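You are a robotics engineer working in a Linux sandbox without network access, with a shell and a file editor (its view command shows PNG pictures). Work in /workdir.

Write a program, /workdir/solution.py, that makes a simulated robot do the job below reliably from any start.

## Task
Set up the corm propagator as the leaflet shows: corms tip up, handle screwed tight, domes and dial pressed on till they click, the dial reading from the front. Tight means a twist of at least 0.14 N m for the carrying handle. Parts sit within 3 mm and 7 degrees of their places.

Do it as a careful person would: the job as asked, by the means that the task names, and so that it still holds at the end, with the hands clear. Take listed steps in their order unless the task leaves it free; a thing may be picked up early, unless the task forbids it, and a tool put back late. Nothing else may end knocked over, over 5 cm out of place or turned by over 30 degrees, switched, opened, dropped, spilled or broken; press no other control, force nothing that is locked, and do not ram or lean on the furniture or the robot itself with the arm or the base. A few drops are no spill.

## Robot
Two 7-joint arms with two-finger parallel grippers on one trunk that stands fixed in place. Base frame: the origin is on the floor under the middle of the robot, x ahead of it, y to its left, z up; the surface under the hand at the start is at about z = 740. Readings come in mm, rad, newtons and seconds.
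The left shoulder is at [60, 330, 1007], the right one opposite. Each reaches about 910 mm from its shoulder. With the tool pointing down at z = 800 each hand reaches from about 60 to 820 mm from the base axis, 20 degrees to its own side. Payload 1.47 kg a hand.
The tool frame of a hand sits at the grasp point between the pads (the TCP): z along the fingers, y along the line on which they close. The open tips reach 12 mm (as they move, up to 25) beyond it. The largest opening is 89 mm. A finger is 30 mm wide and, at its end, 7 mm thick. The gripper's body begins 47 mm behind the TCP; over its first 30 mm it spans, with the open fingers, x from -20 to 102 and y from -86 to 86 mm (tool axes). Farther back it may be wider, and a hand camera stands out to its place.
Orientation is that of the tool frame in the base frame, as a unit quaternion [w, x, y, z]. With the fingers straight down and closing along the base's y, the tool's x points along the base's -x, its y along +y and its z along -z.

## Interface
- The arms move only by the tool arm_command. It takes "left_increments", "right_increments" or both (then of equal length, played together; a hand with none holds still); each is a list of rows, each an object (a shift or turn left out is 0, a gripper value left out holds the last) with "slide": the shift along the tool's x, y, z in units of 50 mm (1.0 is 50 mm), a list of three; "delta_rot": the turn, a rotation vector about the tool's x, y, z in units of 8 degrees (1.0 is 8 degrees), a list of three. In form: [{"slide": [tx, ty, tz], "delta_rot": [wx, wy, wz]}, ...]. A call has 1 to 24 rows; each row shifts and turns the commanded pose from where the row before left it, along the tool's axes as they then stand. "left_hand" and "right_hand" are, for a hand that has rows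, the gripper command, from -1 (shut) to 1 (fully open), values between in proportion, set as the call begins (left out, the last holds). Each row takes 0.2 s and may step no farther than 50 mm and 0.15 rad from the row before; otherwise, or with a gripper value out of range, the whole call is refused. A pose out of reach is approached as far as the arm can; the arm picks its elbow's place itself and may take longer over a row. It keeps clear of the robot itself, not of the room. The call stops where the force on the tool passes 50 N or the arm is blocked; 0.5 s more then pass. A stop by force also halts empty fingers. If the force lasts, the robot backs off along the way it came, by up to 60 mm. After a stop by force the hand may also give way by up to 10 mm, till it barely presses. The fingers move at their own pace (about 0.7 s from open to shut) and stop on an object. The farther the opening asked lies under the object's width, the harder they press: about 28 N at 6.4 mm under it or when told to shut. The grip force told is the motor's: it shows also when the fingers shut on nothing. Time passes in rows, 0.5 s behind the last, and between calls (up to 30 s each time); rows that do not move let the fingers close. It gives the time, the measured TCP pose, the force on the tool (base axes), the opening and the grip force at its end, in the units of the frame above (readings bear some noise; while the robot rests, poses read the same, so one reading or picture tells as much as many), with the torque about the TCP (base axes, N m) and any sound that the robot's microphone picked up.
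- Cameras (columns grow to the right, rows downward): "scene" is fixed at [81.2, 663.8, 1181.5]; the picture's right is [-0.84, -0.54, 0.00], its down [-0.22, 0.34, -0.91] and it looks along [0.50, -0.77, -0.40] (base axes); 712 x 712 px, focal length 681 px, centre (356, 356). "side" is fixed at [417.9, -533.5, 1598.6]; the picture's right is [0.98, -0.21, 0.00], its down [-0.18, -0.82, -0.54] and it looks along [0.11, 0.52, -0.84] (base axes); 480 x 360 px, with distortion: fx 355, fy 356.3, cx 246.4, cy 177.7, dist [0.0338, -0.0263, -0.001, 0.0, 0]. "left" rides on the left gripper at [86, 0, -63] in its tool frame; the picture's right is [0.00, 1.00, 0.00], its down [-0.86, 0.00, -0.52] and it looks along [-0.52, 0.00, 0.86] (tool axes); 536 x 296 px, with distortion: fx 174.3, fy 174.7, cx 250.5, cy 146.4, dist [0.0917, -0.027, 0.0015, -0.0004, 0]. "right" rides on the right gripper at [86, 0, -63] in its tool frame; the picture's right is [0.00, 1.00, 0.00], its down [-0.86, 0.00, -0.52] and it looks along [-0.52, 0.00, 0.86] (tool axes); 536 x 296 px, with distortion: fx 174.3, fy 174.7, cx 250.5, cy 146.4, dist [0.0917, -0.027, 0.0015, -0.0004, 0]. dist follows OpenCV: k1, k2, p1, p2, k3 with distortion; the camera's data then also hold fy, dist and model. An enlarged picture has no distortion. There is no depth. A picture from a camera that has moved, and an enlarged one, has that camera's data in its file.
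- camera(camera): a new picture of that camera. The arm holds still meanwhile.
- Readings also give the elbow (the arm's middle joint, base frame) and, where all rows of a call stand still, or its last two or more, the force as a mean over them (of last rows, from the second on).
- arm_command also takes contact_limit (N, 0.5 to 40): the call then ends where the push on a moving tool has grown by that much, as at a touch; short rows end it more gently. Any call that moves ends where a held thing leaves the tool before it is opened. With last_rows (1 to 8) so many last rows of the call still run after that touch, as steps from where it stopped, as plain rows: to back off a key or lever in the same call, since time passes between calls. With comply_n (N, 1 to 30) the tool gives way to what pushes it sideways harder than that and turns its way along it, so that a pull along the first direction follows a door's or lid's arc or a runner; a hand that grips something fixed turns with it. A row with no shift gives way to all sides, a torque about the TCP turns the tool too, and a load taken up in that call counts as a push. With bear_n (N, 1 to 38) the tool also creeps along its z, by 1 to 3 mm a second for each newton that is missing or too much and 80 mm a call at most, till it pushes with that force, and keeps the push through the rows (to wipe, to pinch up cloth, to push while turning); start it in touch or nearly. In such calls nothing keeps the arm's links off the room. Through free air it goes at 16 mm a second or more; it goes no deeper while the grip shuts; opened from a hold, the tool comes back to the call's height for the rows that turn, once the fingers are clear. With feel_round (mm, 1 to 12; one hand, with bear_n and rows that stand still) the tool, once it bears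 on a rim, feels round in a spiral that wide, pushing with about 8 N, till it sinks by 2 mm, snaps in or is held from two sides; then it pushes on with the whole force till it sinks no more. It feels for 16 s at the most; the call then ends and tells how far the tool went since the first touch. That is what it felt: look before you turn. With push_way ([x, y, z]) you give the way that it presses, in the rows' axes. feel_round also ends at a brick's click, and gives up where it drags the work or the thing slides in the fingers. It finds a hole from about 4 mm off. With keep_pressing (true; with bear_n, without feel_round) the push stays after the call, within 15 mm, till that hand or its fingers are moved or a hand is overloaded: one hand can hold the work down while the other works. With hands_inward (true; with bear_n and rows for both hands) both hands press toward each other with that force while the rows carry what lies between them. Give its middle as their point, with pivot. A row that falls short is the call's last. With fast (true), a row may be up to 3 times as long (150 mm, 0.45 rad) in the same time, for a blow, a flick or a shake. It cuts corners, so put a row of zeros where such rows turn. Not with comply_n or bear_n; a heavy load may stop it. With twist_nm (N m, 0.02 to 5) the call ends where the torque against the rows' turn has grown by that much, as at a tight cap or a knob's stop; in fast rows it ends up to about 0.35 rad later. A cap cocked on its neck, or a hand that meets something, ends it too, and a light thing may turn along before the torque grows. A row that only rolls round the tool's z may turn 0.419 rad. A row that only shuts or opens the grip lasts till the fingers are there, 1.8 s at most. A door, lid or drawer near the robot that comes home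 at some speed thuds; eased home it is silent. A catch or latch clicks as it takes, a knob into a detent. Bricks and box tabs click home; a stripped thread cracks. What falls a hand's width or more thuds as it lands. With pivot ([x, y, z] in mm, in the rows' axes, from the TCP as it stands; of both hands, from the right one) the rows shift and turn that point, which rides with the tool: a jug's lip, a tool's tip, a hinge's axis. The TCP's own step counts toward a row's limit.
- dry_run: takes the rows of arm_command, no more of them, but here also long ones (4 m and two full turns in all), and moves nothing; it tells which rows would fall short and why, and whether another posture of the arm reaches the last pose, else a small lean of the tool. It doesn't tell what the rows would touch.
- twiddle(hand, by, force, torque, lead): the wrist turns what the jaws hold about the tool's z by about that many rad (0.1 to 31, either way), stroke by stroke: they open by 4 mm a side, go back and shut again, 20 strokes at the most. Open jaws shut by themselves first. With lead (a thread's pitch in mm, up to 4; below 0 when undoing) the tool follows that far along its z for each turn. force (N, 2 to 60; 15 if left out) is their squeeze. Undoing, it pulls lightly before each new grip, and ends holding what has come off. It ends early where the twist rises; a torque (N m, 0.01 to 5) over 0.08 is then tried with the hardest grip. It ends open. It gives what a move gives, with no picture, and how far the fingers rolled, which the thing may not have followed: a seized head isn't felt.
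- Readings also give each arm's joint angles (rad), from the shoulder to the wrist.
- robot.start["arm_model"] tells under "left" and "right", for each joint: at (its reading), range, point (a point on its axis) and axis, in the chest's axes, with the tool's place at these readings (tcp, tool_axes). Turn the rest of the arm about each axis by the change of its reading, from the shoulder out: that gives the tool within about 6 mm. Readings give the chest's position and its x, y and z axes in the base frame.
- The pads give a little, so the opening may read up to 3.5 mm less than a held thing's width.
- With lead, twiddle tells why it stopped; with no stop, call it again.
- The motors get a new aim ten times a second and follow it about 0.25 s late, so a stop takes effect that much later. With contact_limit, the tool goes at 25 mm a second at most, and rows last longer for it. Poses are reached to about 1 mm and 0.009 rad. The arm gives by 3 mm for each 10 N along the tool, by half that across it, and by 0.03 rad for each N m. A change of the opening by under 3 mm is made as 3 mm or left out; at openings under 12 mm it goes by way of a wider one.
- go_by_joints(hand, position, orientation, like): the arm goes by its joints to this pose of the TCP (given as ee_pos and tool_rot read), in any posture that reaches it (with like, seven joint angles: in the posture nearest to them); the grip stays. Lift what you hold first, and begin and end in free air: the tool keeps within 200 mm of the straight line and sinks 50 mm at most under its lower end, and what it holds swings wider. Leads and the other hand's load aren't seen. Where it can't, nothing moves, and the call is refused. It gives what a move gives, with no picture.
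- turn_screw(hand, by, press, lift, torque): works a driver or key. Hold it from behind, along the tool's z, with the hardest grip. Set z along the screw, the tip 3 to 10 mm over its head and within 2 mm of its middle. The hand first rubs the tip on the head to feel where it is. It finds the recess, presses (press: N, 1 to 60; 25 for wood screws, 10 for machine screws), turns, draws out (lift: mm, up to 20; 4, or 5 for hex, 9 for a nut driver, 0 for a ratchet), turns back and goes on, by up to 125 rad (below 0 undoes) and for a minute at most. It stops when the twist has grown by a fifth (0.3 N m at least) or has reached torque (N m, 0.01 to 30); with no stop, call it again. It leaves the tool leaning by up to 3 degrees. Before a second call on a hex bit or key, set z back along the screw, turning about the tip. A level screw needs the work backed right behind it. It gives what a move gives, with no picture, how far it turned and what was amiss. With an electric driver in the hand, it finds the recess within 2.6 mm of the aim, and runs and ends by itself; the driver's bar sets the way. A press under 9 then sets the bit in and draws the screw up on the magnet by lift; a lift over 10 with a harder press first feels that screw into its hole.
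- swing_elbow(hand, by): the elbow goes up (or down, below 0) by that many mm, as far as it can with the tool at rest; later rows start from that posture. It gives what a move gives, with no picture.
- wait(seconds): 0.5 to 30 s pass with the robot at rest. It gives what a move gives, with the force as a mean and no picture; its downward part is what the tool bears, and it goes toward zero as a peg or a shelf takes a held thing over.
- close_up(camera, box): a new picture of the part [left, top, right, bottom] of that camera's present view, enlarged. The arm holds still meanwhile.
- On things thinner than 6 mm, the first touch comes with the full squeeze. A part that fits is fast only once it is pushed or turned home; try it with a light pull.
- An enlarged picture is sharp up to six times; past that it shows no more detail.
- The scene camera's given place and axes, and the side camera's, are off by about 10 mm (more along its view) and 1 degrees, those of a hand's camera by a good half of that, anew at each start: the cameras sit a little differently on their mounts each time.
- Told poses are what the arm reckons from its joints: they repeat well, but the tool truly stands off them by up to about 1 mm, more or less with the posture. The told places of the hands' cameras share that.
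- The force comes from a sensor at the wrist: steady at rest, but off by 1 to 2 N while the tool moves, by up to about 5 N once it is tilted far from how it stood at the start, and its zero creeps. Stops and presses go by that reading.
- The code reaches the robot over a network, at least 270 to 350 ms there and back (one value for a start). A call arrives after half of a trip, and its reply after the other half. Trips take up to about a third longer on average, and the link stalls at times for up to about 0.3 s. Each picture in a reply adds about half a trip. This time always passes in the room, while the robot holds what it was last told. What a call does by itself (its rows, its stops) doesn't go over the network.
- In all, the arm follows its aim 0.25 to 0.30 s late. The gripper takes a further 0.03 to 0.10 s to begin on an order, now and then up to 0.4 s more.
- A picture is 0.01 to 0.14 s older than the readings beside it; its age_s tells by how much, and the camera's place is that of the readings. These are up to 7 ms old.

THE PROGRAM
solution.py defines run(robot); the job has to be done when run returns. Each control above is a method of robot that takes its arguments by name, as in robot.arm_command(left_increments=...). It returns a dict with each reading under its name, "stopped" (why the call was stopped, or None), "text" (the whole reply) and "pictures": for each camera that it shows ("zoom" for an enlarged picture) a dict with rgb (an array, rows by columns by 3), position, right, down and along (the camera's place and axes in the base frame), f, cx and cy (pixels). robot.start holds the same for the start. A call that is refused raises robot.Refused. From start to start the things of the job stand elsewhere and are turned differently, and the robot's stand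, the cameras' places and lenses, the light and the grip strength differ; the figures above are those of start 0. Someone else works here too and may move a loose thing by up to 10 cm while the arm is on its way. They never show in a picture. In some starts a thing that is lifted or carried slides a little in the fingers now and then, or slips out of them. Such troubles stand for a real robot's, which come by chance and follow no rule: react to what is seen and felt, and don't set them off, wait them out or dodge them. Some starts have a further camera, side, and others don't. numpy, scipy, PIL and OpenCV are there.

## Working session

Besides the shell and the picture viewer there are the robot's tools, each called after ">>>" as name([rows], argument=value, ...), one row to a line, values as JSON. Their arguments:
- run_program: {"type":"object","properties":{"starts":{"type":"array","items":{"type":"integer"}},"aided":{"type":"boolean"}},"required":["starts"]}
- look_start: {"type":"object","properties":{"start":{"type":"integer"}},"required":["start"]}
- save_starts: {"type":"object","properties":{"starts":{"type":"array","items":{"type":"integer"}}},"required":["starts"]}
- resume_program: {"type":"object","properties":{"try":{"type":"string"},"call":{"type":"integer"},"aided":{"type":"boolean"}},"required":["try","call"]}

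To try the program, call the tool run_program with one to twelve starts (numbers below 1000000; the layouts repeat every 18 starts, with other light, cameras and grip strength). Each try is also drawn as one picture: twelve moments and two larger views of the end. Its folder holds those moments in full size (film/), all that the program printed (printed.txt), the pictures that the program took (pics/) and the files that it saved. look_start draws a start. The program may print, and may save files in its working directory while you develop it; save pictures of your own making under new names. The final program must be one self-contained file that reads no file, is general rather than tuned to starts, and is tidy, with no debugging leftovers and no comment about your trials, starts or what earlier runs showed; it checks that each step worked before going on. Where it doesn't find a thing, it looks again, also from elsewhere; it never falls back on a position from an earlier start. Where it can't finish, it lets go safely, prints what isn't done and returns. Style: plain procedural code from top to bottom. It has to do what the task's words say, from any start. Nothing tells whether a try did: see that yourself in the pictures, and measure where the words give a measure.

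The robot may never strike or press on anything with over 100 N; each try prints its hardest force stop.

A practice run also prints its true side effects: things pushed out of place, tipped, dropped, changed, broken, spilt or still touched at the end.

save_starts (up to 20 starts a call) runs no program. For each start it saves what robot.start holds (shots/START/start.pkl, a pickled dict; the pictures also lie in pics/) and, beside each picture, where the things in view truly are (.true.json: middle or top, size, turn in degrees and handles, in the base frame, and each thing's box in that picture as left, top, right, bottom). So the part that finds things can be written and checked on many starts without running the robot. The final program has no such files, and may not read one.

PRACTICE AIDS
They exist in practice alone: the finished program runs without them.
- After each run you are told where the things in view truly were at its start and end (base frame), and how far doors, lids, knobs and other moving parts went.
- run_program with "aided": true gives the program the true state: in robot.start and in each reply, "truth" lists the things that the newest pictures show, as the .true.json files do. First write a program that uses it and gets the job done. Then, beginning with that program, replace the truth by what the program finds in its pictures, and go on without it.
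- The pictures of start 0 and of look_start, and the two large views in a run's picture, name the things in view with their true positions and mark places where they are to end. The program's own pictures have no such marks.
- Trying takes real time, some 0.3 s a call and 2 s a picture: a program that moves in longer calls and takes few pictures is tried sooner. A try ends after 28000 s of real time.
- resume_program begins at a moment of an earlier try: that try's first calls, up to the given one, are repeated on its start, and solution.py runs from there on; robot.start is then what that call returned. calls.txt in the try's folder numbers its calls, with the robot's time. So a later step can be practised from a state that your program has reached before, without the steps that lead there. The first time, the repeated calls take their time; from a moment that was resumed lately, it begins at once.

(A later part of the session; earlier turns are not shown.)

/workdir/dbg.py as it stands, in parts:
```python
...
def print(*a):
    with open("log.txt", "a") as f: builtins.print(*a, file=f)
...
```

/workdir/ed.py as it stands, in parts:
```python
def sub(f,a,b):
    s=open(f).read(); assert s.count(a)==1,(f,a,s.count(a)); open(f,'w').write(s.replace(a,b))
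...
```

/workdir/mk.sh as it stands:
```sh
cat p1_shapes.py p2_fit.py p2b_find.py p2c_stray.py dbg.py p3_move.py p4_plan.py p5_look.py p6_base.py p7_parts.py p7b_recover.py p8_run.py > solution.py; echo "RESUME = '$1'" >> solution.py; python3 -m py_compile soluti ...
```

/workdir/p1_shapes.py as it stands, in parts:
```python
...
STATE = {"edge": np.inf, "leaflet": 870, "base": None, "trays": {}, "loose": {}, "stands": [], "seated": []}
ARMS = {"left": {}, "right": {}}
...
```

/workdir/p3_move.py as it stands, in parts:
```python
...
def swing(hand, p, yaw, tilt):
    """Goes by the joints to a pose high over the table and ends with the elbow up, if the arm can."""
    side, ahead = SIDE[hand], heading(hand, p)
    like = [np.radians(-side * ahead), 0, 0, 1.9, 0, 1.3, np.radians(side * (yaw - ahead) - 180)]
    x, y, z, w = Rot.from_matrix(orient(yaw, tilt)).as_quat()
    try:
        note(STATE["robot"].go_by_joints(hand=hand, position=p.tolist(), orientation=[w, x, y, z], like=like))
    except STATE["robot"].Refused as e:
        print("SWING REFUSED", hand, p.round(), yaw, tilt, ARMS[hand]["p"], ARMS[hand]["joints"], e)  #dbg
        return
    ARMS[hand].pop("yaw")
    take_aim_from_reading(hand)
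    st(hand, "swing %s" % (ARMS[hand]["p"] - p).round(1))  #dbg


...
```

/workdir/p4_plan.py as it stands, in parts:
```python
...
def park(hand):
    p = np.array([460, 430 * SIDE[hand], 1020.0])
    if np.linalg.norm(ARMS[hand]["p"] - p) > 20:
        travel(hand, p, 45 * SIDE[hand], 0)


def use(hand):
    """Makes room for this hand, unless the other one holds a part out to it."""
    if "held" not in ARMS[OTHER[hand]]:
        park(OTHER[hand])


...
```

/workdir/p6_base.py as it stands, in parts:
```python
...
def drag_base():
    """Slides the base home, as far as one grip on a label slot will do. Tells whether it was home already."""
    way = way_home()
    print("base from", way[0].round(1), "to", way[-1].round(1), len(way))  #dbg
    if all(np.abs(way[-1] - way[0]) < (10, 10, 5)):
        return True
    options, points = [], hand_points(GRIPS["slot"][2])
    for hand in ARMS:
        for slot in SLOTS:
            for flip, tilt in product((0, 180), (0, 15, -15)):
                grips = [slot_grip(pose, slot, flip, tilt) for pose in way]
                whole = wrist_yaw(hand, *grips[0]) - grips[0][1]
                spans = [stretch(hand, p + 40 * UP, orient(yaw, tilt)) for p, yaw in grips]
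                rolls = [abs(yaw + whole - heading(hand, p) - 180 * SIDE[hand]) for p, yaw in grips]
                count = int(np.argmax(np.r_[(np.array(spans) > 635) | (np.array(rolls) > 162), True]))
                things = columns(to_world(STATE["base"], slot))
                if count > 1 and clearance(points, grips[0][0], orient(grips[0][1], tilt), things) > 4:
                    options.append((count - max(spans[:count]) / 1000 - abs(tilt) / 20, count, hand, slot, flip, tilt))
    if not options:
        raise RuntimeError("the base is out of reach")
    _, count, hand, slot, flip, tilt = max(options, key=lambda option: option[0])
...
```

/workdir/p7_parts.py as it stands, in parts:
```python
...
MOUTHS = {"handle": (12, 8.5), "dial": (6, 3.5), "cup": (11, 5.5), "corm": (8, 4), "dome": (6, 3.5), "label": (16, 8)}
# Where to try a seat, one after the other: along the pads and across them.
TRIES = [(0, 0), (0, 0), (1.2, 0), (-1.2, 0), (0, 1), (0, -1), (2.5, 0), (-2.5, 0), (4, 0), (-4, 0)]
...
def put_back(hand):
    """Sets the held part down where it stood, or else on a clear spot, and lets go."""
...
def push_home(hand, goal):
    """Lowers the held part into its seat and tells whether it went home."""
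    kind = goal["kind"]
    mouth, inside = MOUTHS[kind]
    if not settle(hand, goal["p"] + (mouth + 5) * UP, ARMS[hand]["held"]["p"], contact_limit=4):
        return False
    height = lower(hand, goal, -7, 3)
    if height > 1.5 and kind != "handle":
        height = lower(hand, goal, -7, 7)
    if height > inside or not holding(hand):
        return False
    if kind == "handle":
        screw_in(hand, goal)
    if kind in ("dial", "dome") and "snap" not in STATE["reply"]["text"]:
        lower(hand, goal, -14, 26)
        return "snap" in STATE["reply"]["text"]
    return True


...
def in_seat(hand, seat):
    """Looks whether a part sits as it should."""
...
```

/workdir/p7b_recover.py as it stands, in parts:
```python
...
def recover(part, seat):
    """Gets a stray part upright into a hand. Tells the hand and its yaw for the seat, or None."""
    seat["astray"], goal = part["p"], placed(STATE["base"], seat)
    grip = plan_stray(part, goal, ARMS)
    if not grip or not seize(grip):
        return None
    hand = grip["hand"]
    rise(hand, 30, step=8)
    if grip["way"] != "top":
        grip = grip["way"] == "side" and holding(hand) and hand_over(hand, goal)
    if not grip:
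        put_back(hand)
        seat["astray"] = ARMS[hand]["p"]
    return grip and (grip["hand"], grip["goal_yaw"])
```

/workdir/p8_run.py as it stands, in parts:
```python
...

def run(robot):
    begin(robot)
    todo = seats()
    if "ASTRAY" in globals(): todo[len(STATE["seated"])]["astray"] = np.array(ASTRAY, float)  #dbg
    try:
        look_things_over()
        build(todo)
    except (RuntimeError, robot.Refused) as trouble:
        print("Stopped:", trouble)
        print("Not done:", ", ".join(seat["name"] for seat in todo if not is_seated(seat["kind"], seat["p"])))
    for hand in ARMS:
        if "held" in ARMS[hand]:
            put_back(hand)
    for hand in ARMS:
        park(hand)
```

```bash
cd /workdir; cat p2_fit.py p2b_find.py p2c_stray.py; cat pl.sh pr.sh x0.py; ls runs | tail -20
```

```text
# ---------------------------------------------------------------- pictures
def make_view(picture):
    left, _, right = np.linalg.svd(np.c_[picture["right"], picture["down"], picture["along"]])
    return {"p": np.array(picture["position"], float), "R": left @ right, "rgb": picture["rgb"],
            "f": picture["f"], "fy": picture.get("fy", picture["f"]), "cx": picture["cx"],
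            "cy": picture["cy"], "dist": picture.get("dist", np.zeros(5)), "hands": [], "white": np.ones(3)}


def project(view, P):
    c = to_local(view, P)
    z = np.maximum(c[..., 2], 1.0)
    x, y = c[..., 0] / z, c[..., 1] / z
    if np.any(view["dist"]):
        k1, k2, p1, p2, k3 = view["dist"]
        r2 = np.minimum(x * x + y * y, 3.2)
        gain = 1 + r2 * (k1 + r2 * (k2 + r2 * k3))
        x, y = (x * gain + 2 * p1 * x * y + p2 * (r2 + 2 * x * x),
                y * gain + p1 * (r2 + 2 * y * y) + 2 * p2 * x * y)
    return np.stack([view["cx"] + view["f"] * x, view["cy"] + view["fy"] * y], -1)


def in_picture(view, uv, border=3):
    height, width = view["rgb"].shape[:2]
    return (uv.min(-1) > border) & (uv[..., 0] < width - 1 - border) & (uv[..., 1] < height - 1 - border)


def hidden(view, P, things, margin, start=0.0):
    """Which points have one of the things between them and the camera."""
    steps = start + np.r_[np.arange(0, 12, 1.5), np.arange(12, 130, 4.0), np.arange(130, 300, 8.0)]
    way = view["p"] - P
    steps = np.minimum(steps, np.linalg.norm(way, axis=1)[:, None] - 45)
    ray = P[:, None] + unit(way)[:, None] * steps[..., None]
    result = np.zeros(len(P), bool)
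    for thing in things:
        reach = {"base": 170, "hand": 130, "handle": 120}.get(thing["kind"], 60)
        near = np.linalg.norm(ray - thing["p"], axis=-1) < reach
        blocked = np.zeros(near.shape, bool)
        blocked[near] = distance(thing, ray[near]) < margin
        result |= blocked.any(1)
    return result


def visible_edges(view, thing, others, clip=True):
    if thing.get("parts"):
        whole = [dict(thing, parts=[])] + [placed(thing, part) for part in thing["parts"]]
        return np.vstack([visible_edges(view, one, [other for other in whole if other is not one] + list(others))
                          for one in whole])
    E = outline(thing, to_local(thing, view["p"]))
    E = np.c_[to_world(thing, E[:, :3]), E[:, 3:6] @ thing["R"].T, E[:, 6:] @ thing["R"].T]
    E = E[in_picture(view, project(view, E[:, :3]))] if clip else E
    if thing["kind"] == "hand" or not len(E):
        return E
    keep = ~hidden(view, E[:, :3], view["hands"] + list(others), 0.8)
    if thing["kind"] == "dome":
        keep &= ~((to_local(thing, E[:, :3])[:, 2] > 40) & hidden(view, E[:, :3], [thing], -0.3, 1.5))
    elif thing["kind"] == "cup":
        inner = np.hypot(*to_local(thing, E[:, :3])[:, :2].T) < 20.4
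        high = to_local(thing, E[:, :3])[:, 2] > 25
        ray = unit(to_local(thing, view["p"]) - to_local(thing, E[:, :3]))
        rise = (36 - to_local(thing, E[:, :3])[:, 2]) / np.maximum(ray[:, 2], 0.05)
        mouth = np.hypot(*(to_local(thing, E[:, :3]) + ray * rise[:, None])[:, :2].T)
        keep &= np.where(inner & high, mouth < 21.4, ~hidden(view, E[:, :3], [thing], -0.3, 1.5))
    elif thing["kind"] not in ("base", "tray"):
        keep &= ~hidden(view, E[:, :3], [thing], -0.2, 1.0)
    return E[keep]


def find_edges(view, E, reach):
    """The nearest clear edge in the picture across each sample: place, normal, weight, px per mm."""
    P = E[:, :3]
    uv = project(view, P)
    along = unit(project(view, P + 0.2 * E[:, 3:6]) - uv)
    normal = np.c_[along[:, 1], -along[:, 0]]
    normal[((project(view, P + 0.2 * E[:, 6:]) - uv) * normal).sum(1) < 0] *= -1
    scale = view["f"] / to_local(view, P)[:, 2]
    span = np.maximum(reach * scale, 2.0)
    blur = max(0.7, np.median(span) / 10)
    image = cv2.GaussianBlur(view["rgb"].astype(np.float32), (0, 0), blur)
    ticks = np.linspace(-1, 1, 31)
    profile = 0
    for k in (-1.5, 0, 1.5):
        q = uv[:, None] + (ticks * span[:, None])[..., None] * normal[:, None] + k * along[:, None]
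        q = q.astype(np.float32)
        profile = profile + cv2.remap(image, q[..., 0], q[..., 1], cv2.INTER_CUBIC,
                                      borderMode=cv2.BORDER_REPLICATE) / 3
    slope = (profile[:, 2:] - profile[:, :-2]) / (span[:, None, None] * 2 / 15) * 2.5 * np.hypot(blur, 1)
    step = np.where(E[:, 6:].any(1)[:, None], slope.mean(2), np.sqrt((slope ** 2).mean(2)))
    peak = (step[:, 1:-1] >= step[:, 2:]) & (step[:, 1:-1] >= step[:, :-2])
    score = peak * np.sqrt(np.maximum(step[:, 1:-1], 0)) * np.exp(-ticks[2:-2] ** 2)
    i, rows = score.argmax(1) + 1, np.arange(len(P))
    a, b, c = step[rows, i - 1], step[rows, i], step[rows, i + 1]
    shift = (ticks[i + 1] + np.clip(0.5 * (a - c) / (a - 2 * b + c - 1e-9), -1, 1) / 15) * span
    found = uv + shift[:, None] * normal
    weight = np.clip((b - 3) / 10, 0, 1) * (score.max(1) > 0) * in_picture(view, found)
    return found, normal, weight, scale


def fit(thing, views, spread, reaches=(3, 2, 1.2, 0.8), others=(), axes=np.eye(3), pivot=None):
    """Moves a copy of the thing till its edges match the pictures. spread is the leeway along and
    about the axes, in mm and degrees. The copy's 'match' is the share of its edges that were found."""
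    pivot = thing["p"] if pivot is None else pivot
    spread = np.r_[spread[:3], np.radians(spread[3:])]
    free = np.flatnonzero(spread)

    def posed(x):
        R = Rot.from_rotvec(axes @ (x * spread)[3:]).as_matrix()
        return dict(thing, p=pivot + R @ (thing["p"] - pivot) + axes @ (x * spread)[:3], R=R @ thing["R"])

    def misfit(x):
        moved = posed(x)
        return np.concatenate([((project(view, to_world(moved, P)) - found) * normal).sum(1) / scale
                               for view, P, found, normal, _, scale in seen])

    x, error, weight, scale = np.zeros(6), np.zeros(0), np.zeros(0), np.ones(0)
    for reach in reaches:
        seen, moved = [], posed(x)
        for view in views:
            E = visible_edges(view, moved, others)
            if len(E):
                seen.append((view, to_local(moved, E[:, :3])) + find_edges(view, E, reach))
        if not seen:
            return dict(thing, match=0.0, count=0)
        weight, scale = (np.concatenate([s[k] for s in seen]) for k in (4, 5))
        for _ in range(4):
            error = misfit(x)
            J = np.array([(misfit(x + 1e-3 * np.eye(6)[k]) - error) / 1e-3 for k in free]).T.reshape(len(error), -1)
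            w = weight / (1 + (error / (0.25 * reach)) ** 2) / 0.5 ** 2
            x[free] -= np.linalg.solve(J.T @ (J * w[:, None]) + np.eye(len(free)), J.T @ (w * error) + x[free])
    good = weight * (np.abs(misfit(x)) < np.maximum(0.5, 0.8 / scale))
    return dict(posed(x), match=float(good.mean()), count=len(good))


# ---------------------------------------------------------------- finding things
def ramp(value, low, high):
    return np.clip((value - low) / (high - low), 0, 1)


def evidence(view, slack):
    """Pictures that tell how clear an edge of each of eight directions is within 'slack' pixels,
    and how well each pixel fits a few colours."""
    rgb = cv2.GaussianBlur(view["rgb"].astype(np.float32), (0, 0), 0.8)
    image = cv2.GaussianBlur(np.log(rgb + 12), (0, 0), max(0.7, slack / 3))
    dv, du = np.gradient(image, axis=(0, 1))
    across = [np.sqrt(((du * np.cos(a) + dv * np.sin(a)) ** 2).mean(2)) for a in np.arange(8) * np.pi / 8]
    disc = cv2.getStructuringElement(cv2.MORPH_ELLIPSE, (2 * round(slack) + 1,) * 2)
    edges = []
    for k in range(8):
        clear = ramp((across[k] - 1.5 * across[k - 4]) * max(1.5, slack / 2), 0.01, 0.06).astype(np.float32)
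        edges.append((cv2.dilate(clear, disc) + cv2.GaussianBlur(clear, (0, 0), slack / 2)) / 2)
    red, green, blue = np.moveaxis((rgb + 1) / view["white"], 2, 0)
    light = np.maximum(red, np.maximum(green, blue))
    light /= np.median(light)
    around = cv2.medianBlur(np.clip(100 * light, 1, 255).astype(np.uint8), 2 * round(view["f"] / 10) + 1)
    detail = np.abs(np.log(light / cv2.GaussianBlur(light, (0, 0), view["f"] / 120)))
    tint = np.stack([np.log(red / green), np.log(green / blue)], -1)
    colours = {"green": ramp(green / np.maximum(red, blue), 0.96, 1.12),
               "pale": ramp(np.linalg.norm(tint, axis=-1), 0.32, 0.2) * ramp(light, 0.7, 0.95),
               "glassy": ramp(tint[..., 0], -0.03, -0.07) * ramp(tint[..., 1], 0.05, 0) * ramp(light, 0.65, 0.85),
               "dark": ramp(light, 0.75, 0.5),
               "black": ramp(light, 0.8, 0.6) * ramp(100 * light / around, 0.9, 0.7),
               "lettered": ramp(cv2.GaussianBlur(detail, (0, 0), view["f"] / 120), 0.04, 0.1),
               "wood": ramp(tint[..., 1], 0.08, 0.17) * ramp(tint[..., 0], -0.06, 0.03),
               "gold": ndimage.maximum_filter(ramp(tint[..., 1], 0.35, 0.55), round(view["f"] / 16)),
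               "brown": ramp(np.linalg.norm(tint - (0.15, 0.1), axis=-1), 0.14, 0.07),
               "purple": ramp(tint[..., 1], -0.15, -0.28)}
    return np.array(edges), colours


def sample(image, uv, layer=None):
    height, width = image.shape[-2:]
    u, v = np.rint(uv[..., 0]).astype(int), np.rint(uv[..., 1]).astype(int)
    inside = (u >= 0) & (v >= 0) & (u < width) & (v < height)
    u, v = u * inside, v * inside
    return (image[v, u] if layer is None else image[layer, v, u]) * inside


def edge_score(view, edges, P, directions):
    """How well each set of edge samples lies on edges of the picture."""
    uv = project(view, P)
    way = project(view, P + directions) - uv
    layer = np.rint(np.arctan2(-way[..., 0], way[..., 1]) * 8 / np.pi).astype(int) % 8
    return sample(edges, uv, layer).mean(1)


def search(view, name, middle, half, step, turns, count):
    """The best few places for a thing on a grid round 'middle', going by its edges and colours."""
    kind = name.split()[-1]
    edges, colours = evidence(view, max(1.0, 0.6 * step * view["f"] / np.linalg.norm(view["p"] - middle)))
    xs, ys = (np.arange(-h, h + 1, step) for h in half)
    grid = middle + np.stack(np.broadcast_arrays(xs[:, None], ys[None], 0.0), -1).reshape(-1, 3)
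    facing = np.zeros(len(grid))
    if kind in PROFILES:
        facing = np.angle(((grid - view["p"]) @ (1, 1j, 0)) / ((middle - view["p"]) @ (1, 1j, 0)))
    spin = Rot.from_rotvec(facing[:, None] * UP).as_matrix().transpose(0, 2, 1)
    scores = []
    for R in turns:
        thing = {"kind": kind, "p": middle, "R": R, "rough": True}
        E = visible_edges(dict(view, hands=[]), thing, [], clip=False)
        E = E[::max(1, len(E) // 70)]
        score = edge_score(view, edges, grid[:, None] + (E[:, :3] - middle) @ spin, E[:, 3:6] @ spin)
        for colour, wanted, P in MARKS[name]:
            share = sample(colours[colour], project(view, grid[:, None] + np.dot(P, R.T) @ spin)).mean(1)
            score *= 0.2 + 0.8 * (share if wanted else 1 - share)
        scores.append(score)
    best, which = np.max(scores, 0), np.argmax(scores, 0)
    found = []
    for _ in range(count):
        i = best.argmax()
        found.append({"name": name, "kind": kind, "p": grid[i], "R": turns[which[i]], "score": best[i]})
        best = best * (np.linalg.norm(grid - grid[i], axis=1) > 20)
    return found


def read_dial(view, dial):
    """The dial, turned as its red needle shows, unless an earlier look showed the needle more clearly.
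    The needle stands 46.5 degrees to the right of the face's top."""
    angles = np.arange(0, 360, 2.0)
    spokes = np.array([[turn(a) @ (r, 0, 17.4) for r in np.arange(3, 10.5, 0.5)] for a in angles])
    uv = project(view, to_world(dial, spokes))
    red, green, blue = (sample(view["rgb"][..., k], uv) / view["white"][k] + 1 for k in range(3))
    redness = np.log(2 * red / (green + blue)).mean(1)
    redness = np.maximum(redness - (np.median(redness) + redness.max()) / 2, 0)
    if redness.max() < dial.get("needle", 0):
        return dial
    needle = np.degrees(np.angle(redness @ np.exp(1j * np.radians(angles))))
    return dict(dial, R=dial["R"] @ turn(needle - 43.5), needle=redness.max())


def table_edge(view, tray):
    """The x of the table's front edge: the first clear change of colour before the tray."""
    front = to_world(tray, [(-TRAY[0], -TRAY[1], 0), (-TRAY[0], TRAY[1], 0)])[:, 0].min()
    xs = front - np.arange(10, 80.0)
    strip = np.stack(np.broadcast_arrays(xs[:, None], tray["p"][1] + np.arange(-100, 100, 4), TABLE), -1)
    uv = project(view, strip)
    colour = np.log(np.median([sample(view["rgb"][..., k], uv) for k in range(3)], 2) + 5.0)
    tint = ndimage.gaussian_filter1d(colour - colour.mean(0), 2, order=1)
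    change = np.linalg.norm(tint, axis=0) * in_picture(view, uv).all(1)
    return xs[change.argmax()] if change.max() > 0.012 else front - 20


# ---------------------------------------------------------------- finding a part that lies anyhow
RANDOM = np.random.default_rng(0)


def height(kind):
    return max(column[2] for column in COLUMNS[kind])


def middle_of(part):
    return to_world(part, height(part["kind"]) / 2 * UP)


def silhouettes(kind):
    """Sixty edge samples round a part's middle, as they show from each 15 degrees between its top and its foot."""
    part, table = {"kind": kind, "p": -height(kind) / 2 * UP, "R": np.eye(3)}, []
    for angle in np.radians(np.arange(7.5, 180, 15)):
        eye = (0, 300, 0) if kind == "label" else (300 * np.sin(angle), 0, 300 * np.cos(angle))
        E = visible_edges({"p": np.array(eye), "hands": []}, part, [], clip=False)
        table.append(E[np.linspace(0, len(E) - 1, 60).astype(int), :6])
    return np.array(table)


def likeness(view, clues, name, table, middles, turns):
    """How much the picture looks like the part in each of these poses."""
    kind, (edges, colours) = name.split()[-1], clues
    eye = unit(np.einsum("ni,nij->nj", view["p"] - middles, turns))
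    if kind != "label":
        turns = turns @ Rot.from_rotvec(np.arctan2(eye[:, 1], eye[:, 0])[:, None] * UP).as_matrix()
    E, back = table[(np.degrees(np.arccos(eye[:, 2])) / 15.01).astype(int)], turns.transpose(0, 2, 1)
    score = edge_score(view, edges, middles[:, None] + E[..., :3] @ back, E[..., 3:] @ back)
    for colour, wanted, P in STRAY_MARKS[name]:
        share = sample(colours[colour], project(view, middles[:, None] + (P - height(kind) / 2 * UP) @ back)).mean(1)
        score *= 0.2 + 0.8 * (share if wanted else 1 - share)
    if kind == "dial":  # of its two ends, only the face is pale
        end = np.sign(eye[:, 2, None, None]) * disc(height(kind) / 2, 8)
        pale = sample(colours["pale"], project(view, middles[:, None] + end @ back)).mean(1)
        score *= 1 - 0.7 * ramp(np.abs(eye[:, 2]), 0.1, 0.4) * np.abs(pale - (eye[:, 2] > 0))
    return score * (0.3 + 0.7 * ramp(np.abs(eye[:, 1]), 0.1, 0.4) if kind == "label" else 1)


def shaken(middles, turns, shift, degrees):
    """The poses, each moved and turned a little at random."""
    jolt = Rot.from_rotvec(RANDOM.normal(size=middles.shape) * degrees, degrees=True).as_matrix()
    return middles + RANDOM.normal(size=middles.shape) * shift, jolt @ turns


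def skin(part, rings=40, count=24):
    """Points all over a part."""
    if part["kind"] == "label":
        return to_world(part, outline(part, None)[::24 // count, :3])
    heights, radii = np.array(PROFILES[part["kind"]], float).T
    levels = np.linspace(0.5, heights[-1] - 0.5, rings)
    return to_world(part, np.vstack([disc(z, np.interp(z, heights, radii), count) for z in levels]))


def landings(kind, spot, reach, things):
    """Many poses in which a part may have come to rest within reach of a spot, upright or toppled."""
    ticks = np.arange(-reach, reach, 2.0)
    floor = np.stack(np.broadcast_arrays(spot[0] + ticks, spot[1] + ticks[:, None], TABLE + 60), -1)
    for _ in range(8):
        floor[..., 2] -= np.maximum(room(floor, things), 0)
    body = skin({"kind": kind, "p": -height(kind) / 2 * UP, "R": np.eye(3)}, 6, 6)
    ground, floor = ndimage.maximum_filter(floor[..., 2], 2), floor.reshape(-1, 3)

    def resting(middles, turns):
        P = body @ turns.transpose(0, 2, 1)
        under = sample(ground, (middles[:, None, :2] + P[..., :2] - floor[0, :2]) / 2)
        return np.c_[middles[:, :2], (np.maximum(under, TABLE) - P[..., 2]).max(1)]

    poses = [(floor + height(kind) / 2 * UP, Rot.from_rotvec(RANDOM.uniform(0, 7, (len(floor), 1)) * UP).as_matrix())]
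    for _ in range(8 if kind in ("label", "handle") else 4):
        turns = Rot.from_quat(RANDOM.normal(size=(len(floor), 4))).as_matrix()
        middles = resting(floor, turns)
        for degrees in (40, 30, 25, 20, 15, 12, 10, 8, 6, 5):
            tried = shaken(middles, turns, 0, degrees)[1]
            lower = resting(middles, tried)
            better = lower[:, 2] < middles[:, 2]
            middles[better], turns[better] = lower[better], tried[better]
        poses.append((middles, turns))
    return [np.concatenate(values) for values in zip(*poses)]


def room(P, things):
    """How far each point is from the table and from these things."""
    return np.min([P[..., 2] - TABLE] + [distance(thing, P) for thing in things], 0)


def unexplained(view, slack, things):
    """The picture's evidence, with busy patterns and the edges that known things account for dimmed."""
    edges, colours = evidence(view, slack)
    edges = np.maximum(edges - cv2.GaussianBlur(edges.mean(0), (0, 0), 6 + 2 * slack), 0) * 1.2
    known = np.zeros(edges.shape, np.float32)
    for middle, half in hand_boxes(OPEN)[5:]:
        corners = to_world(view["hands"][0], middle + (half + 1) * (2 * np.indices((2, 2, 2)).reshape(3, -1).T - 1))
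        for layer in [*edges, *colours.values()]:
            cv2.fillConvexPoly(layer, cv2.convexHull(np.rint(project(view, corners)).astype(np.int32)), 0)
    for E in view.setdefault("known", [visible_edges(view, dict(thing, rough=True), []) for thing in things]):
        for P, way in zip(E[:, :3], E[:, 3:6]):
            a, b = project(view, [P - 2 * way, P + 2 * way])
            layer = round(np.arctan2(a[0] - b[0], b[1] - a[1]) * 8 / np.pi) % 8
            cv2.line(known[layer], np.rint(a).astype(int), np.rint(b).astype(int), 0.6, int(2 * slack + 2))
    return edges * (1 - np.maximum(known, np.maximum(np.roll(known, 1, 0), np.roll(known, -1, 0)))), colours


def spot_stray(views, name, middles, turns, things, slacks):
    """Narrows many guesses at a part's pose down to the few that the pictures bear out, best first."""
    kind = name.split()[-1]
    table, solid = silhouettes(kind), [thing for thing in things if thing["kind"] != "hand"]
    for slack in slacks:
        scores = []
        for view in views:
            clues = unexplained(view, max(1.0, slack * view["f"] / np.linalg.norm(view["p"] - middles.mean(0))), things)
            scores.append(np.concatenate([likeness(view, clues, name, table, middles[i:i + 5000], turns[i:i + 5000])
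                                          for i in range(0, len(middles), 5000)]))
        score = np.sort(scores, 0)[-2:].prod(0) ** 0.5 * (0.5 + np.min(scores, 0))
        score *= 1 - 0.5 * ramp(middles[:, 0] - STATE["leaflet"], -10, 20)  # the leaflet has pictures of the parts
        order = np.argsort(-score)[:4000]
        body = np.r_[table[5, ::5, :3], table[5, ::5, :3] * (-1, -1, 1), [(0, 0, 0)]]
        sunk = -room(middles[order, None] + body @ turns[order].transpose(0, 2, 1), solid).min(1)
        score[order] *= ramp(sunk, slack + 4, slack)
        order = order[np.argsort(-score[order])]
        cells = np.round(np.c_[middles[order] / 20, turns[order, :, 2]])
        best = order[np.sort(np.unique(cells, axis=0, return_index=True)[1])][:int(12 + 20 * slack)]
        scored = zip(middles[best], turns[best], score[best])
        middles, turns = shaken(np.repeat(middles[best], 250, 0), np.repeat(turns[best], 250, 0), 0.7 * slack, 3 * slack)
    found, spread = [], (3, 3, 3, 8, 8, 8 * (kind == "label"))
    for middle, R, score in scored:
        if len(found) < 6 and sum(np.linalg.norm(middle_of(other) - middle) < 20 for other in found) < 3:
            part = {"name": name, "kind": kind, "p": middle - R @ UP * height(kind) / 2, "R": R, "score": score}
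            found.append(fit(part, views, spread, (2.5, 1.5, 1, 0.8), things, R, middle))
    return sorted(found, key=lambda part: -part["match"] ** 2 * part["score"])
grep -E "FORCED|LOST|PUT BACK|^wide \[|^close |stray plan|bumped|taken over|^put down|regrip|RETRY|DONE.*False|SWING REF|SLID|Stopped|Not done" runs/$1/log.txt | sed -e 's/ e \[[^]]*\]//' -e 's/ T \[[^]]*\]//' -e 's/j3,7.*//' -e 's/np.float64//g' -e "s/'//g" -e 's/spin: [-0-9.]*, //' -e 's/spare: [0-9]*, //' -e 's/^\(wide \[([^)]*)\).*/\1/' -e 's/yaw [-0-9.]* //g' -e 's/{p: [^]]*\], //' -e 's/ p: [^]]*\],//' -e 's/gap: [0-9.]*, //' -e 's/skew: [0-9.]*, //' -e 's/goal_yaw: [-0-9.]*, //' -e 's/\.0,/,/g' | grep -v FORCED | awk '/^RETRY/{r++;next} {if(r)print "RETRY x" r; r=0; print}' | head -${3:-50} | cut -c1-${2:-150}
grep -v -E "   travel|CHECKPOINT" runs/$1/log.txt | sed -e 's/j3,7.*stopped in row \([0-9]*\) ([a-z]* hand): \(.\{20\}\)[^[]*/ STOP\1 \2 /' -e 's/ T \[[^]]*\]//' -e 's/j3,7 [-0-9.]* [-0-9.]*//' -e 's/e \[0.0, 0.0, 0.0\]//' -e 's/np.float64//g' | cut -c1-180
029_start38
030_start0
031_start26
032_start27
033_start38
034_start26
035_start38
036_start38
037_start38
038_start38
039_start38
040_start38
041_start40
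041_start42
041_start43
041_start45
042_start43
043_start40
044_start43
045_start40
```

```bash
cd /workdir; for r in 043_start40 045_start40; do echo == $r; grep -n -A14 "taken over" runs/$r/log.txt | sed -e 's/np.float64//g' | cut -c1-330 | head -18; done; cat runs/045_start40/printed.txt | head -20
```

```text
== 043_start40
41:   taken over 307.2 [564.0, 18.7, 957.9] e [-0.0, -0.3, -0.5] yaw 73.7 F [-0.1, -0.4, 0.1] T [0.06, -0.01, -0.01] gap 29.6 28.4 j3,7 0.051 -1.309  []
42-   swing [ 0.2  0.  -0.1] 323.8 [460.2, -430.0, 1109.9] e [0.0, 0.0, 0.0] yaw -45.0 F [-0.1, -0.1, 0.1] T [0.02, -0.01, 0.0] gap 24.8 0.2 j3,7 -0.222 -2.557  []
43-   travel 326.0 [459.9, -430.2, 1019.8] e [-0.1, -0.2, -0.2] yaw -45.0 F [0.1, -0.1, 0.0] T [0.03, 0.02, 0.0] gap 24.8 0.0 j3,7 -0.232 -2.553  []
44-route [[564, 19, 958], [569, 17, 958], [573, 15, 958], [578, 13, 958], [582, 11, 958], [587, 9, 958], [591, 7, 958], [596, 5, 958], [600, 3, 958], [605, 0, 958], [609, -2, 958], [614, -4, 958]]
45-   travel 334.5 [615.2, -4.7, 957.9] e [0.0, 0.0, 0.0] yaw 306.8 F [-0.3, -0.3, 0.0] T [0.04, -0.05, -0.01] gap 0.0 22.3 j3,7 -0.602 2.564 stopped in row 11 (left hand): the held thing left the tool; the commanded pose is now the []
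46-LOST handle [615.  -5. 841.]
47-===== handle [ 0.  0. 16.] 338.0
48-   swing [-0.7  0.1 -0.1] 344.8 [459.3, 430.1, 1019.9] e [0.0, 0.0, 0.0] yaw 44.8 F [-0.3, -0.3, 0.0] T [0.05, -0.04, -0.01] gap 42.8 0.1 j3,7 -0.194 -2.567  []
49-   travel 346.2 [460.9, 430.0, 1020.0] e [0.9, 0.0, 0.0] yaw 45.0 F [-0.5, -0.3, 0.0] T [0.05, -0.07, -0.01] gap 42.8 0.1 j3,7 -0.192 -2.557  []
50-   swing [0.7 0.1 0.3] 348.5 [548.3, -44.3, 980.3] e [0.0, 0.0, 0.0] yaw 10.3 F [-0.1, -0.3, -0.2] T [0.05, 0.0, -0.02] gap 24.8 0.1 j3,7 0.867 -2.562  []
51-   travel 349.9 [546.9, -45.0, 979.9] e [-0.7, -0.6, -0.4] yaw 10.4 F [-0.2, -0.2, 0.0] T [0.03, -0.02, -0.02] gap 88.8 0.0 j3,7 0.869 -2.56  []
52-   travel 351.4 [546.9, -44.9, 960.0] e [-0.7, -0.5, 0.0] yaw 10.4 F [0.0, -0.3, -0.1] T [0.06, 0.0, -0.02] gap 88.8 0.1 j3,7 0.867 -2.557  []
53-   swing [-0.4  0.1  0.4] 355.1 [526.0, -21.1, 980.4] e [0.0, 0.0, 0.0] yaw 10.1 F [0.2, -0.3, -0.1] T [0.04, 0.04, -0.01] gap 88.8 0.1 j3,7 0.206 -2.669  []
54-   travel 356.6 [526.3, -21.4, 980.1] e [-0.1, -0.2, -0.3] yaw 10.4 F [0.1, -0.2, -0.1] T [0.03, 0.02, 0.0] gap 88.8 0.1 j3,7 0.208 -2.672  []
55-   travel 358.3 [526.6, -21.3, 939.6] e [0.2, -0.1, -0.4] yaw 10.4 F [0.2, -0.3, 0.2] T [0.06, 0.03, 0.01] gap 88.8 0.2 j3,7 0.208 -2.66  []
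--
262:   taken over 1018.0 [564.2, -22.9, 960.1] e [0.3, 0.3, 0.6] yaw 2.4 F [0.5, -0.1, 0.1] T [0.03, 0.1, 0.01] gap 30.0 27.7 j3,7 0.597 -2.454  []
263-   swing [-0.3  0.8 -0.1] 1031.5 [459.7, 430.8, 1109.9] e [0.0, 0.0, 0.0] yaw 45.0 F [-0.3, 0.4, 0.0] T [-0.07, -0.05, -0.01] gap 24.8 0.1 j3,7 -0.148 -2.573  []
== 045_start40
41:   taken over 301.0 [563.4, 21.6, 961.9] e [-0.2, -0.4, -0.0] yaw 100.7 F [0.0, -0.6, 0.0] T [0.11, 0.0, 0.0] gap 30.0 28.2 j3,7 -0.047 -0.888  []
42-   swing [0.2 0.6 0. ] 317.7 [460.2, -429.4, 1110.0] e [0.0, 0.0, 0.0] yaw -45.0 F [0.3, 0.0, -0.1] T [0.0, 0.06, 0.01] gap 24.8 0.0 j3,7 -0.194 -2.564  []
43-   travel 319.2 [459.8, -430.5, 1110.1] e [-0.2, -0.5, 0.1] yaw -45.0 F [0.3, 0.0, -0.1] T [0.01, 0.05, -0.01] gap 24.8 0.1 j3,7 -0.192 -2.562  []
44-   travel 321.3 [460.0, -430.4, 1019.7] e [0.0, -0.4, -0.3] yaw -45.0 F [0.4, 0.0, -0.1] T [0.02, 0.07, 0.0] gap 24.8 0.1 j3,7 -0.202 -2.557  []
45-route [[564, 22, 962], [569, 19, 962], [574, 17, 962], [579, 14, 962], [584, 11, 962], [589, 9, 962], [595, 6, 962], [600, 4, 962], [605, 1, 962], [610, -2, 962], [615, -4, 962]]
46-   travel 326.4 [601.0, 1.9, 961.6] e [0.0, 0.0, 0.0] yaw 250.4 F [-0.2, -0.5, 0.2] T [0.08, -0.04, -0.01] gap 0.0 22.0 j3,7 -0.445 1.646 stopped in row 22 (left hand): the held thing left the tool; the commanded pose is now the []
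47-LOST handle [601.   3. 844.]
48-===== handle [ 0.  0. 16.] 329.9
49-   swing [0.3 0.2 0.1] 335.7 [543.2, 38.5, 980.1] e [0.0, 0.0, 0.0] yaw -11.2 F [-0.5, 0.5, 0.5] T [-0.07, -0.1, 0.02] gap 42.8 0.1 j3,7 0.852 -2.567  []
50-   travel 337.2 [543.0, 38.2, 980.4] e [0.1, -0.1, 0.3] yaw -11.1 F [-0.6, 0.4, 0.4] T [-0.06, -0.1, 0.0] gap 88.8 0.1 j3,7 0.852 -2.567  []
51-   travel 338.6 [542.1, 38.1, 960.0] e [-0.8, -0.2, 0.0] yaw -11.1 F [-0.5, 0.2, 0.4] T [-0.03, -0.1, 0.0] gap 88.8 0.1 j3,7 0.853 -2.564  []
52-   swing [-0.4  0.3 -0.7] 342.4 [512.4, 20.8, 979.3] e [0.0, 0.0, 0.0] yaw -11.0 F [-0.4, -0.2, -0.1] T [0.04, -0.06, 0.0] gap 88.8 0.0 j3,7 0.183 -2.676  []
53-   travel 343.9 [512.7, 20.6, 979.7] e [-0.1, 0.1, 0.4] yaw -11.1 F [-0.3, -0.5, 0.0] T [0.08, -0.04, 0.0] gap 88.8 0.1 j3,7 0.183 -2.676  []
54-   travel 345.5 [513.1, 20.6, 940.7] e [0.3, 0.1, 0.7] yaw -11.1 F [-0.1, -0.5, 0.0] T [0.08, -0.02, 0.0] gap 88.8 0.0 j3,7 0.185 -2.674  []
55-   swing [ 0.6 -0.1 -0.1] 350.4 [581.8, -60.9, 979.9] e [0.0, 0.0, 0.0] yaw 78.8 F [-0.3, -0.6, 0.3] T [0.08, -0.05, -0.01] gap 88.8 0.2 j3,7 -0.009 -1.093  []
--
89:   taken over 466.1 [564.1, -18.0, 961.4] e [0.4, 0.2, -0.1] yaw -56.1 F [0.1, -0.7, -0.3] T [0.11, 0.03, 0.02] gap 29.6 28.1 j3,7 0.075 -1.588  []
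90-   swing [-0.3  0.2 -0.3] 482.9 [459.7, 430.2, 1109.7] e [0.0, 0.0, 0.0] yaw 44.8 F [-0.5, -0.4, 0.2] T [0.06, -0.08, 0.0] gap 24.4 0.1 j3,7 -0.227 -2.56  []
```

```bash
cd /workdir; ls runs | tr '\n' ' '; echo; cat runs/0[2-4]*/log.txt | grep "^DONE dial" | sed -e 's/.*lean/lean/' | cut -c1-100; cat runs/0[2-4]*/log.txt | grep "^DONE" | grep False | cut -c1-170
```

```text
002_start0 003_start0 004_start0 005_start0 006_start0 007_start0 008_start0 009_start0 010_start0 011_start0 012_start0 013_start0 014_start0 015_start0 016_start0 017_start0 018_start0 019_start0 020_start0 020_start1 020_start2 020_start3 020_start4 020_start5 020_start6 020_start7 020_start8 021_start10 021_start11 021_start12 021_start13 021_start14 021_start17 021_start22 021_start23 021_start9 022_start10 022_start22 023_start10 024_start10 025_start18 025_start19 025_start20 025_start22 025_start23 025_start31 026_start23 027_start18 027_start19 027_start20 027_start21 027_start22 027_start23 028_start24 028_start25 028_start26 028_start27 028_start28 028_start29 028_start30 028_start32 028_start33 028_start34 028_start35 028_start36 029_start24 029_start26 029_start27 029_start33 029_start37 029_start38 030_start0 031_start26 032_start27 033_start38 034_start26 035_start38 036_start38 037_start38 038_start38 039_start38 040_start38 041_start40 041_start42 041_start43 041_start45 042_start43 043_start40 044_start43 045_start40 
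lean 3.74 match 0.67/105 off [-2.2 -1.2 -1.2] twist -14.9 
lean 0.12 match 1.00/110 off [0.  0.1 0.3] twist 0.6 
lean 0.13 match 0.99/107 off [0.6 0.3 0.3] twist 0.0 
lean 0.22 match 0.95/107 off [0.6 0.3 0.6] twist 0.4 
lean 0.25 match 0.93/109 off [0.4 0.2 0.4] twist 0.5 
lean 0.16 match 0.99/108 off [0.4 0.2 0.5] twist 0.5 
lean 0.23 match 0.99/107 off [0.4 0.3 0.4] twist 1.4 
lean 0.18 match 1.00/108 off [-0.1 -0.4  0.7] twist 0.5 
lean 0.11 match 0.99/109 off [0.  0.1 0.5] twist 2.2 
lean 0.15 match 1.00/109 off [0.3 0.3 0.4] twist 0.9 
lean 0.13 match 0.99/109 off [0.4 0.1 0.3] twist -0.6 
lean 0.27 match 0.99/107 off [0.3 0.5 0.7] twist -1.9 
lean 0.29 match 1.00/107 off [0.4 0.4 0.7] twist 0.2 
lean 0.27 match 1.00/108 off [-0.2 -0.3  0.6] twist -0.7 
lean 0.07 match 1.00/109 off [ 0.1 -0.   0.7] twist -1.4 
lean 0.15 match 0.96/109 off [-0.   0.1  0.4] twist 1.6 
lean 0.05 match 1.00/108 off [0.4 0.2 0.7] twist 1.2 
lean 0.35 match 1.00/113 off [ 0.6 -0.3  0.8] twist 0.5 
lean 0.33 match 0.99/107 off [0.6 0.3 0.5] twist -0.9 
lean 0.22 match 0.98/110 off [0.4 0.1 0.8] twist 1.0 
lean 0.27 match 1.00/114 off [ 0.2 -0.   0.8] twist 1.1 
lean 0.16 match 1.00/109 off [-0.1  0.2  0.3] twist 3.3 True 
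lean 0.22 match 1.00/110 off [ 0.1 -0.2  0.6] twist 2.8 True 
lean 0.29 match 0.93/109 off [-0.1 -0.2  0.6] twist -0.8 True 
lean 0.58 match 0.94/107 off [0.4 0.5 0.4] twist 1.8 True 
```

View /workdir/start0/pics/000_scene.png

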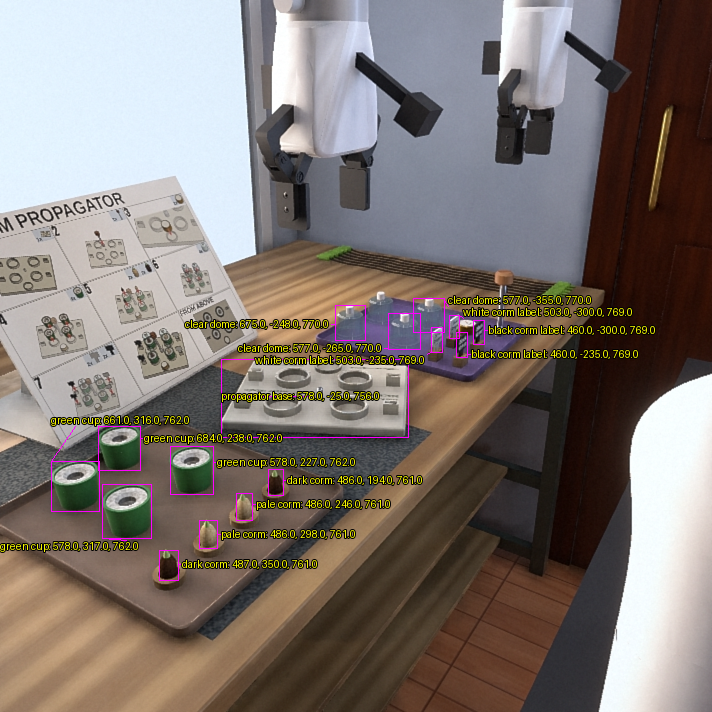

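```bash
cd /workdir; cp -r bak4 /tmp/bak4_copy 2>/dev/null; mkdir -p bak5; cp p*.py dbg.py bak5/; cat ed.py; cat > /tmp/e1.py <<'EOF'
from ed import *
sub("p8_run.py", '''    seat["astray"] = ARMS[hand]["p"]
    return seat["kind"] == "handle" or in_seat(hand, seat) or seat["kind"] in ("dial", "dome")
''', '''    seat["astray"] = ARMS[hand]["p"]
    if seat["kind"] == "handle" or in_seat(hand, seat):
        return True
    if seat["kind"] in CLICKING:
        print("A %s clicked home, but the picture doesn't show it straight." % seat["name"])
    return seat["kind"] in CLICKING
''')
sub("p7_parts.py", '''# Where to try a seat''', '''CLICKING = ("dial", "dome")
# Where to try a seat''')
sub("p7_parts.py", '''kind in ("dial", "dome") and "snap"''', '''kind in CLICKING and "snap"''')
sub("p8_run.py", '''    for hand in ARMS:
        if "held" in ARMS[hand]:
            put_back(hand)
    for hand in ARMS:
        park(hand)
''', '''    try:
        clear_hands()
    except robot.Refused as trouble:
        print("The hands couldn't be parked:", trouble)
''')
sub("p8_run.py", '''def run(robot):''', '''def clear_hands():
    """Sets down whatever is still held and takes both hands away from the work."""
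    for hand in ARMS:
        if "held" in ARMS[hand]:
            use(hand)
            put_back(hand)
    for hand in ARMS:
        park(hand)


def run(robot):''')
sub("p4_plan.py", "XXXX", "XXXX") if False else None
sub("p3_move.py", '''    except STATE["robot"].Refused as e:
        print("SWING REFUSED", hand, p.round(), yaw, tilt, ARMS[hand]["p"], ARMS[hand]["joints"], e)  #dbg
''', '''    except STATE["robot"].Refused:
        print("SWING REFUSED", hand, p.round(), yaw, tilt, ARMS[hand]["p"], ARMS[hand]["joints"])  #dbg
''')
EOF
PYTHONPATH=. python3 /tmp/e1.py
cat > mkfinal.sh <<'EOF'
cat p1_shapes.py p2_fit.py p2b_find.py p2c_stray.py p3_move.py p4_plan.py p5_look.py p6_base.py p7_parts.py p7b_recover.py p8_run.py | grep -v '#dbg$' > solution.py
python3 -m py_compile solution.py && wc -l solution.py
EOF
sh mkfinal.sh; python3 -m pyflakes solution.py 2>&1 | head; awk 'length>130' solution.py | wc -l; sh mk.sh
```

```text
def sub(f,a,b):
    s=open(f).read(); assert s.count(a)==1,(f,a,s.count(a)); open(f,'w').write(s.replace(a,b))
def cut(f,a,b,new):
    s=open(f).read(); i=s.index(a); j=s.index(b,i) if b else len(s); open(f,'w').write(s[:i]+new+s[j:])
1766 solution.py
python3.13: No module named pyflakes
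4
```

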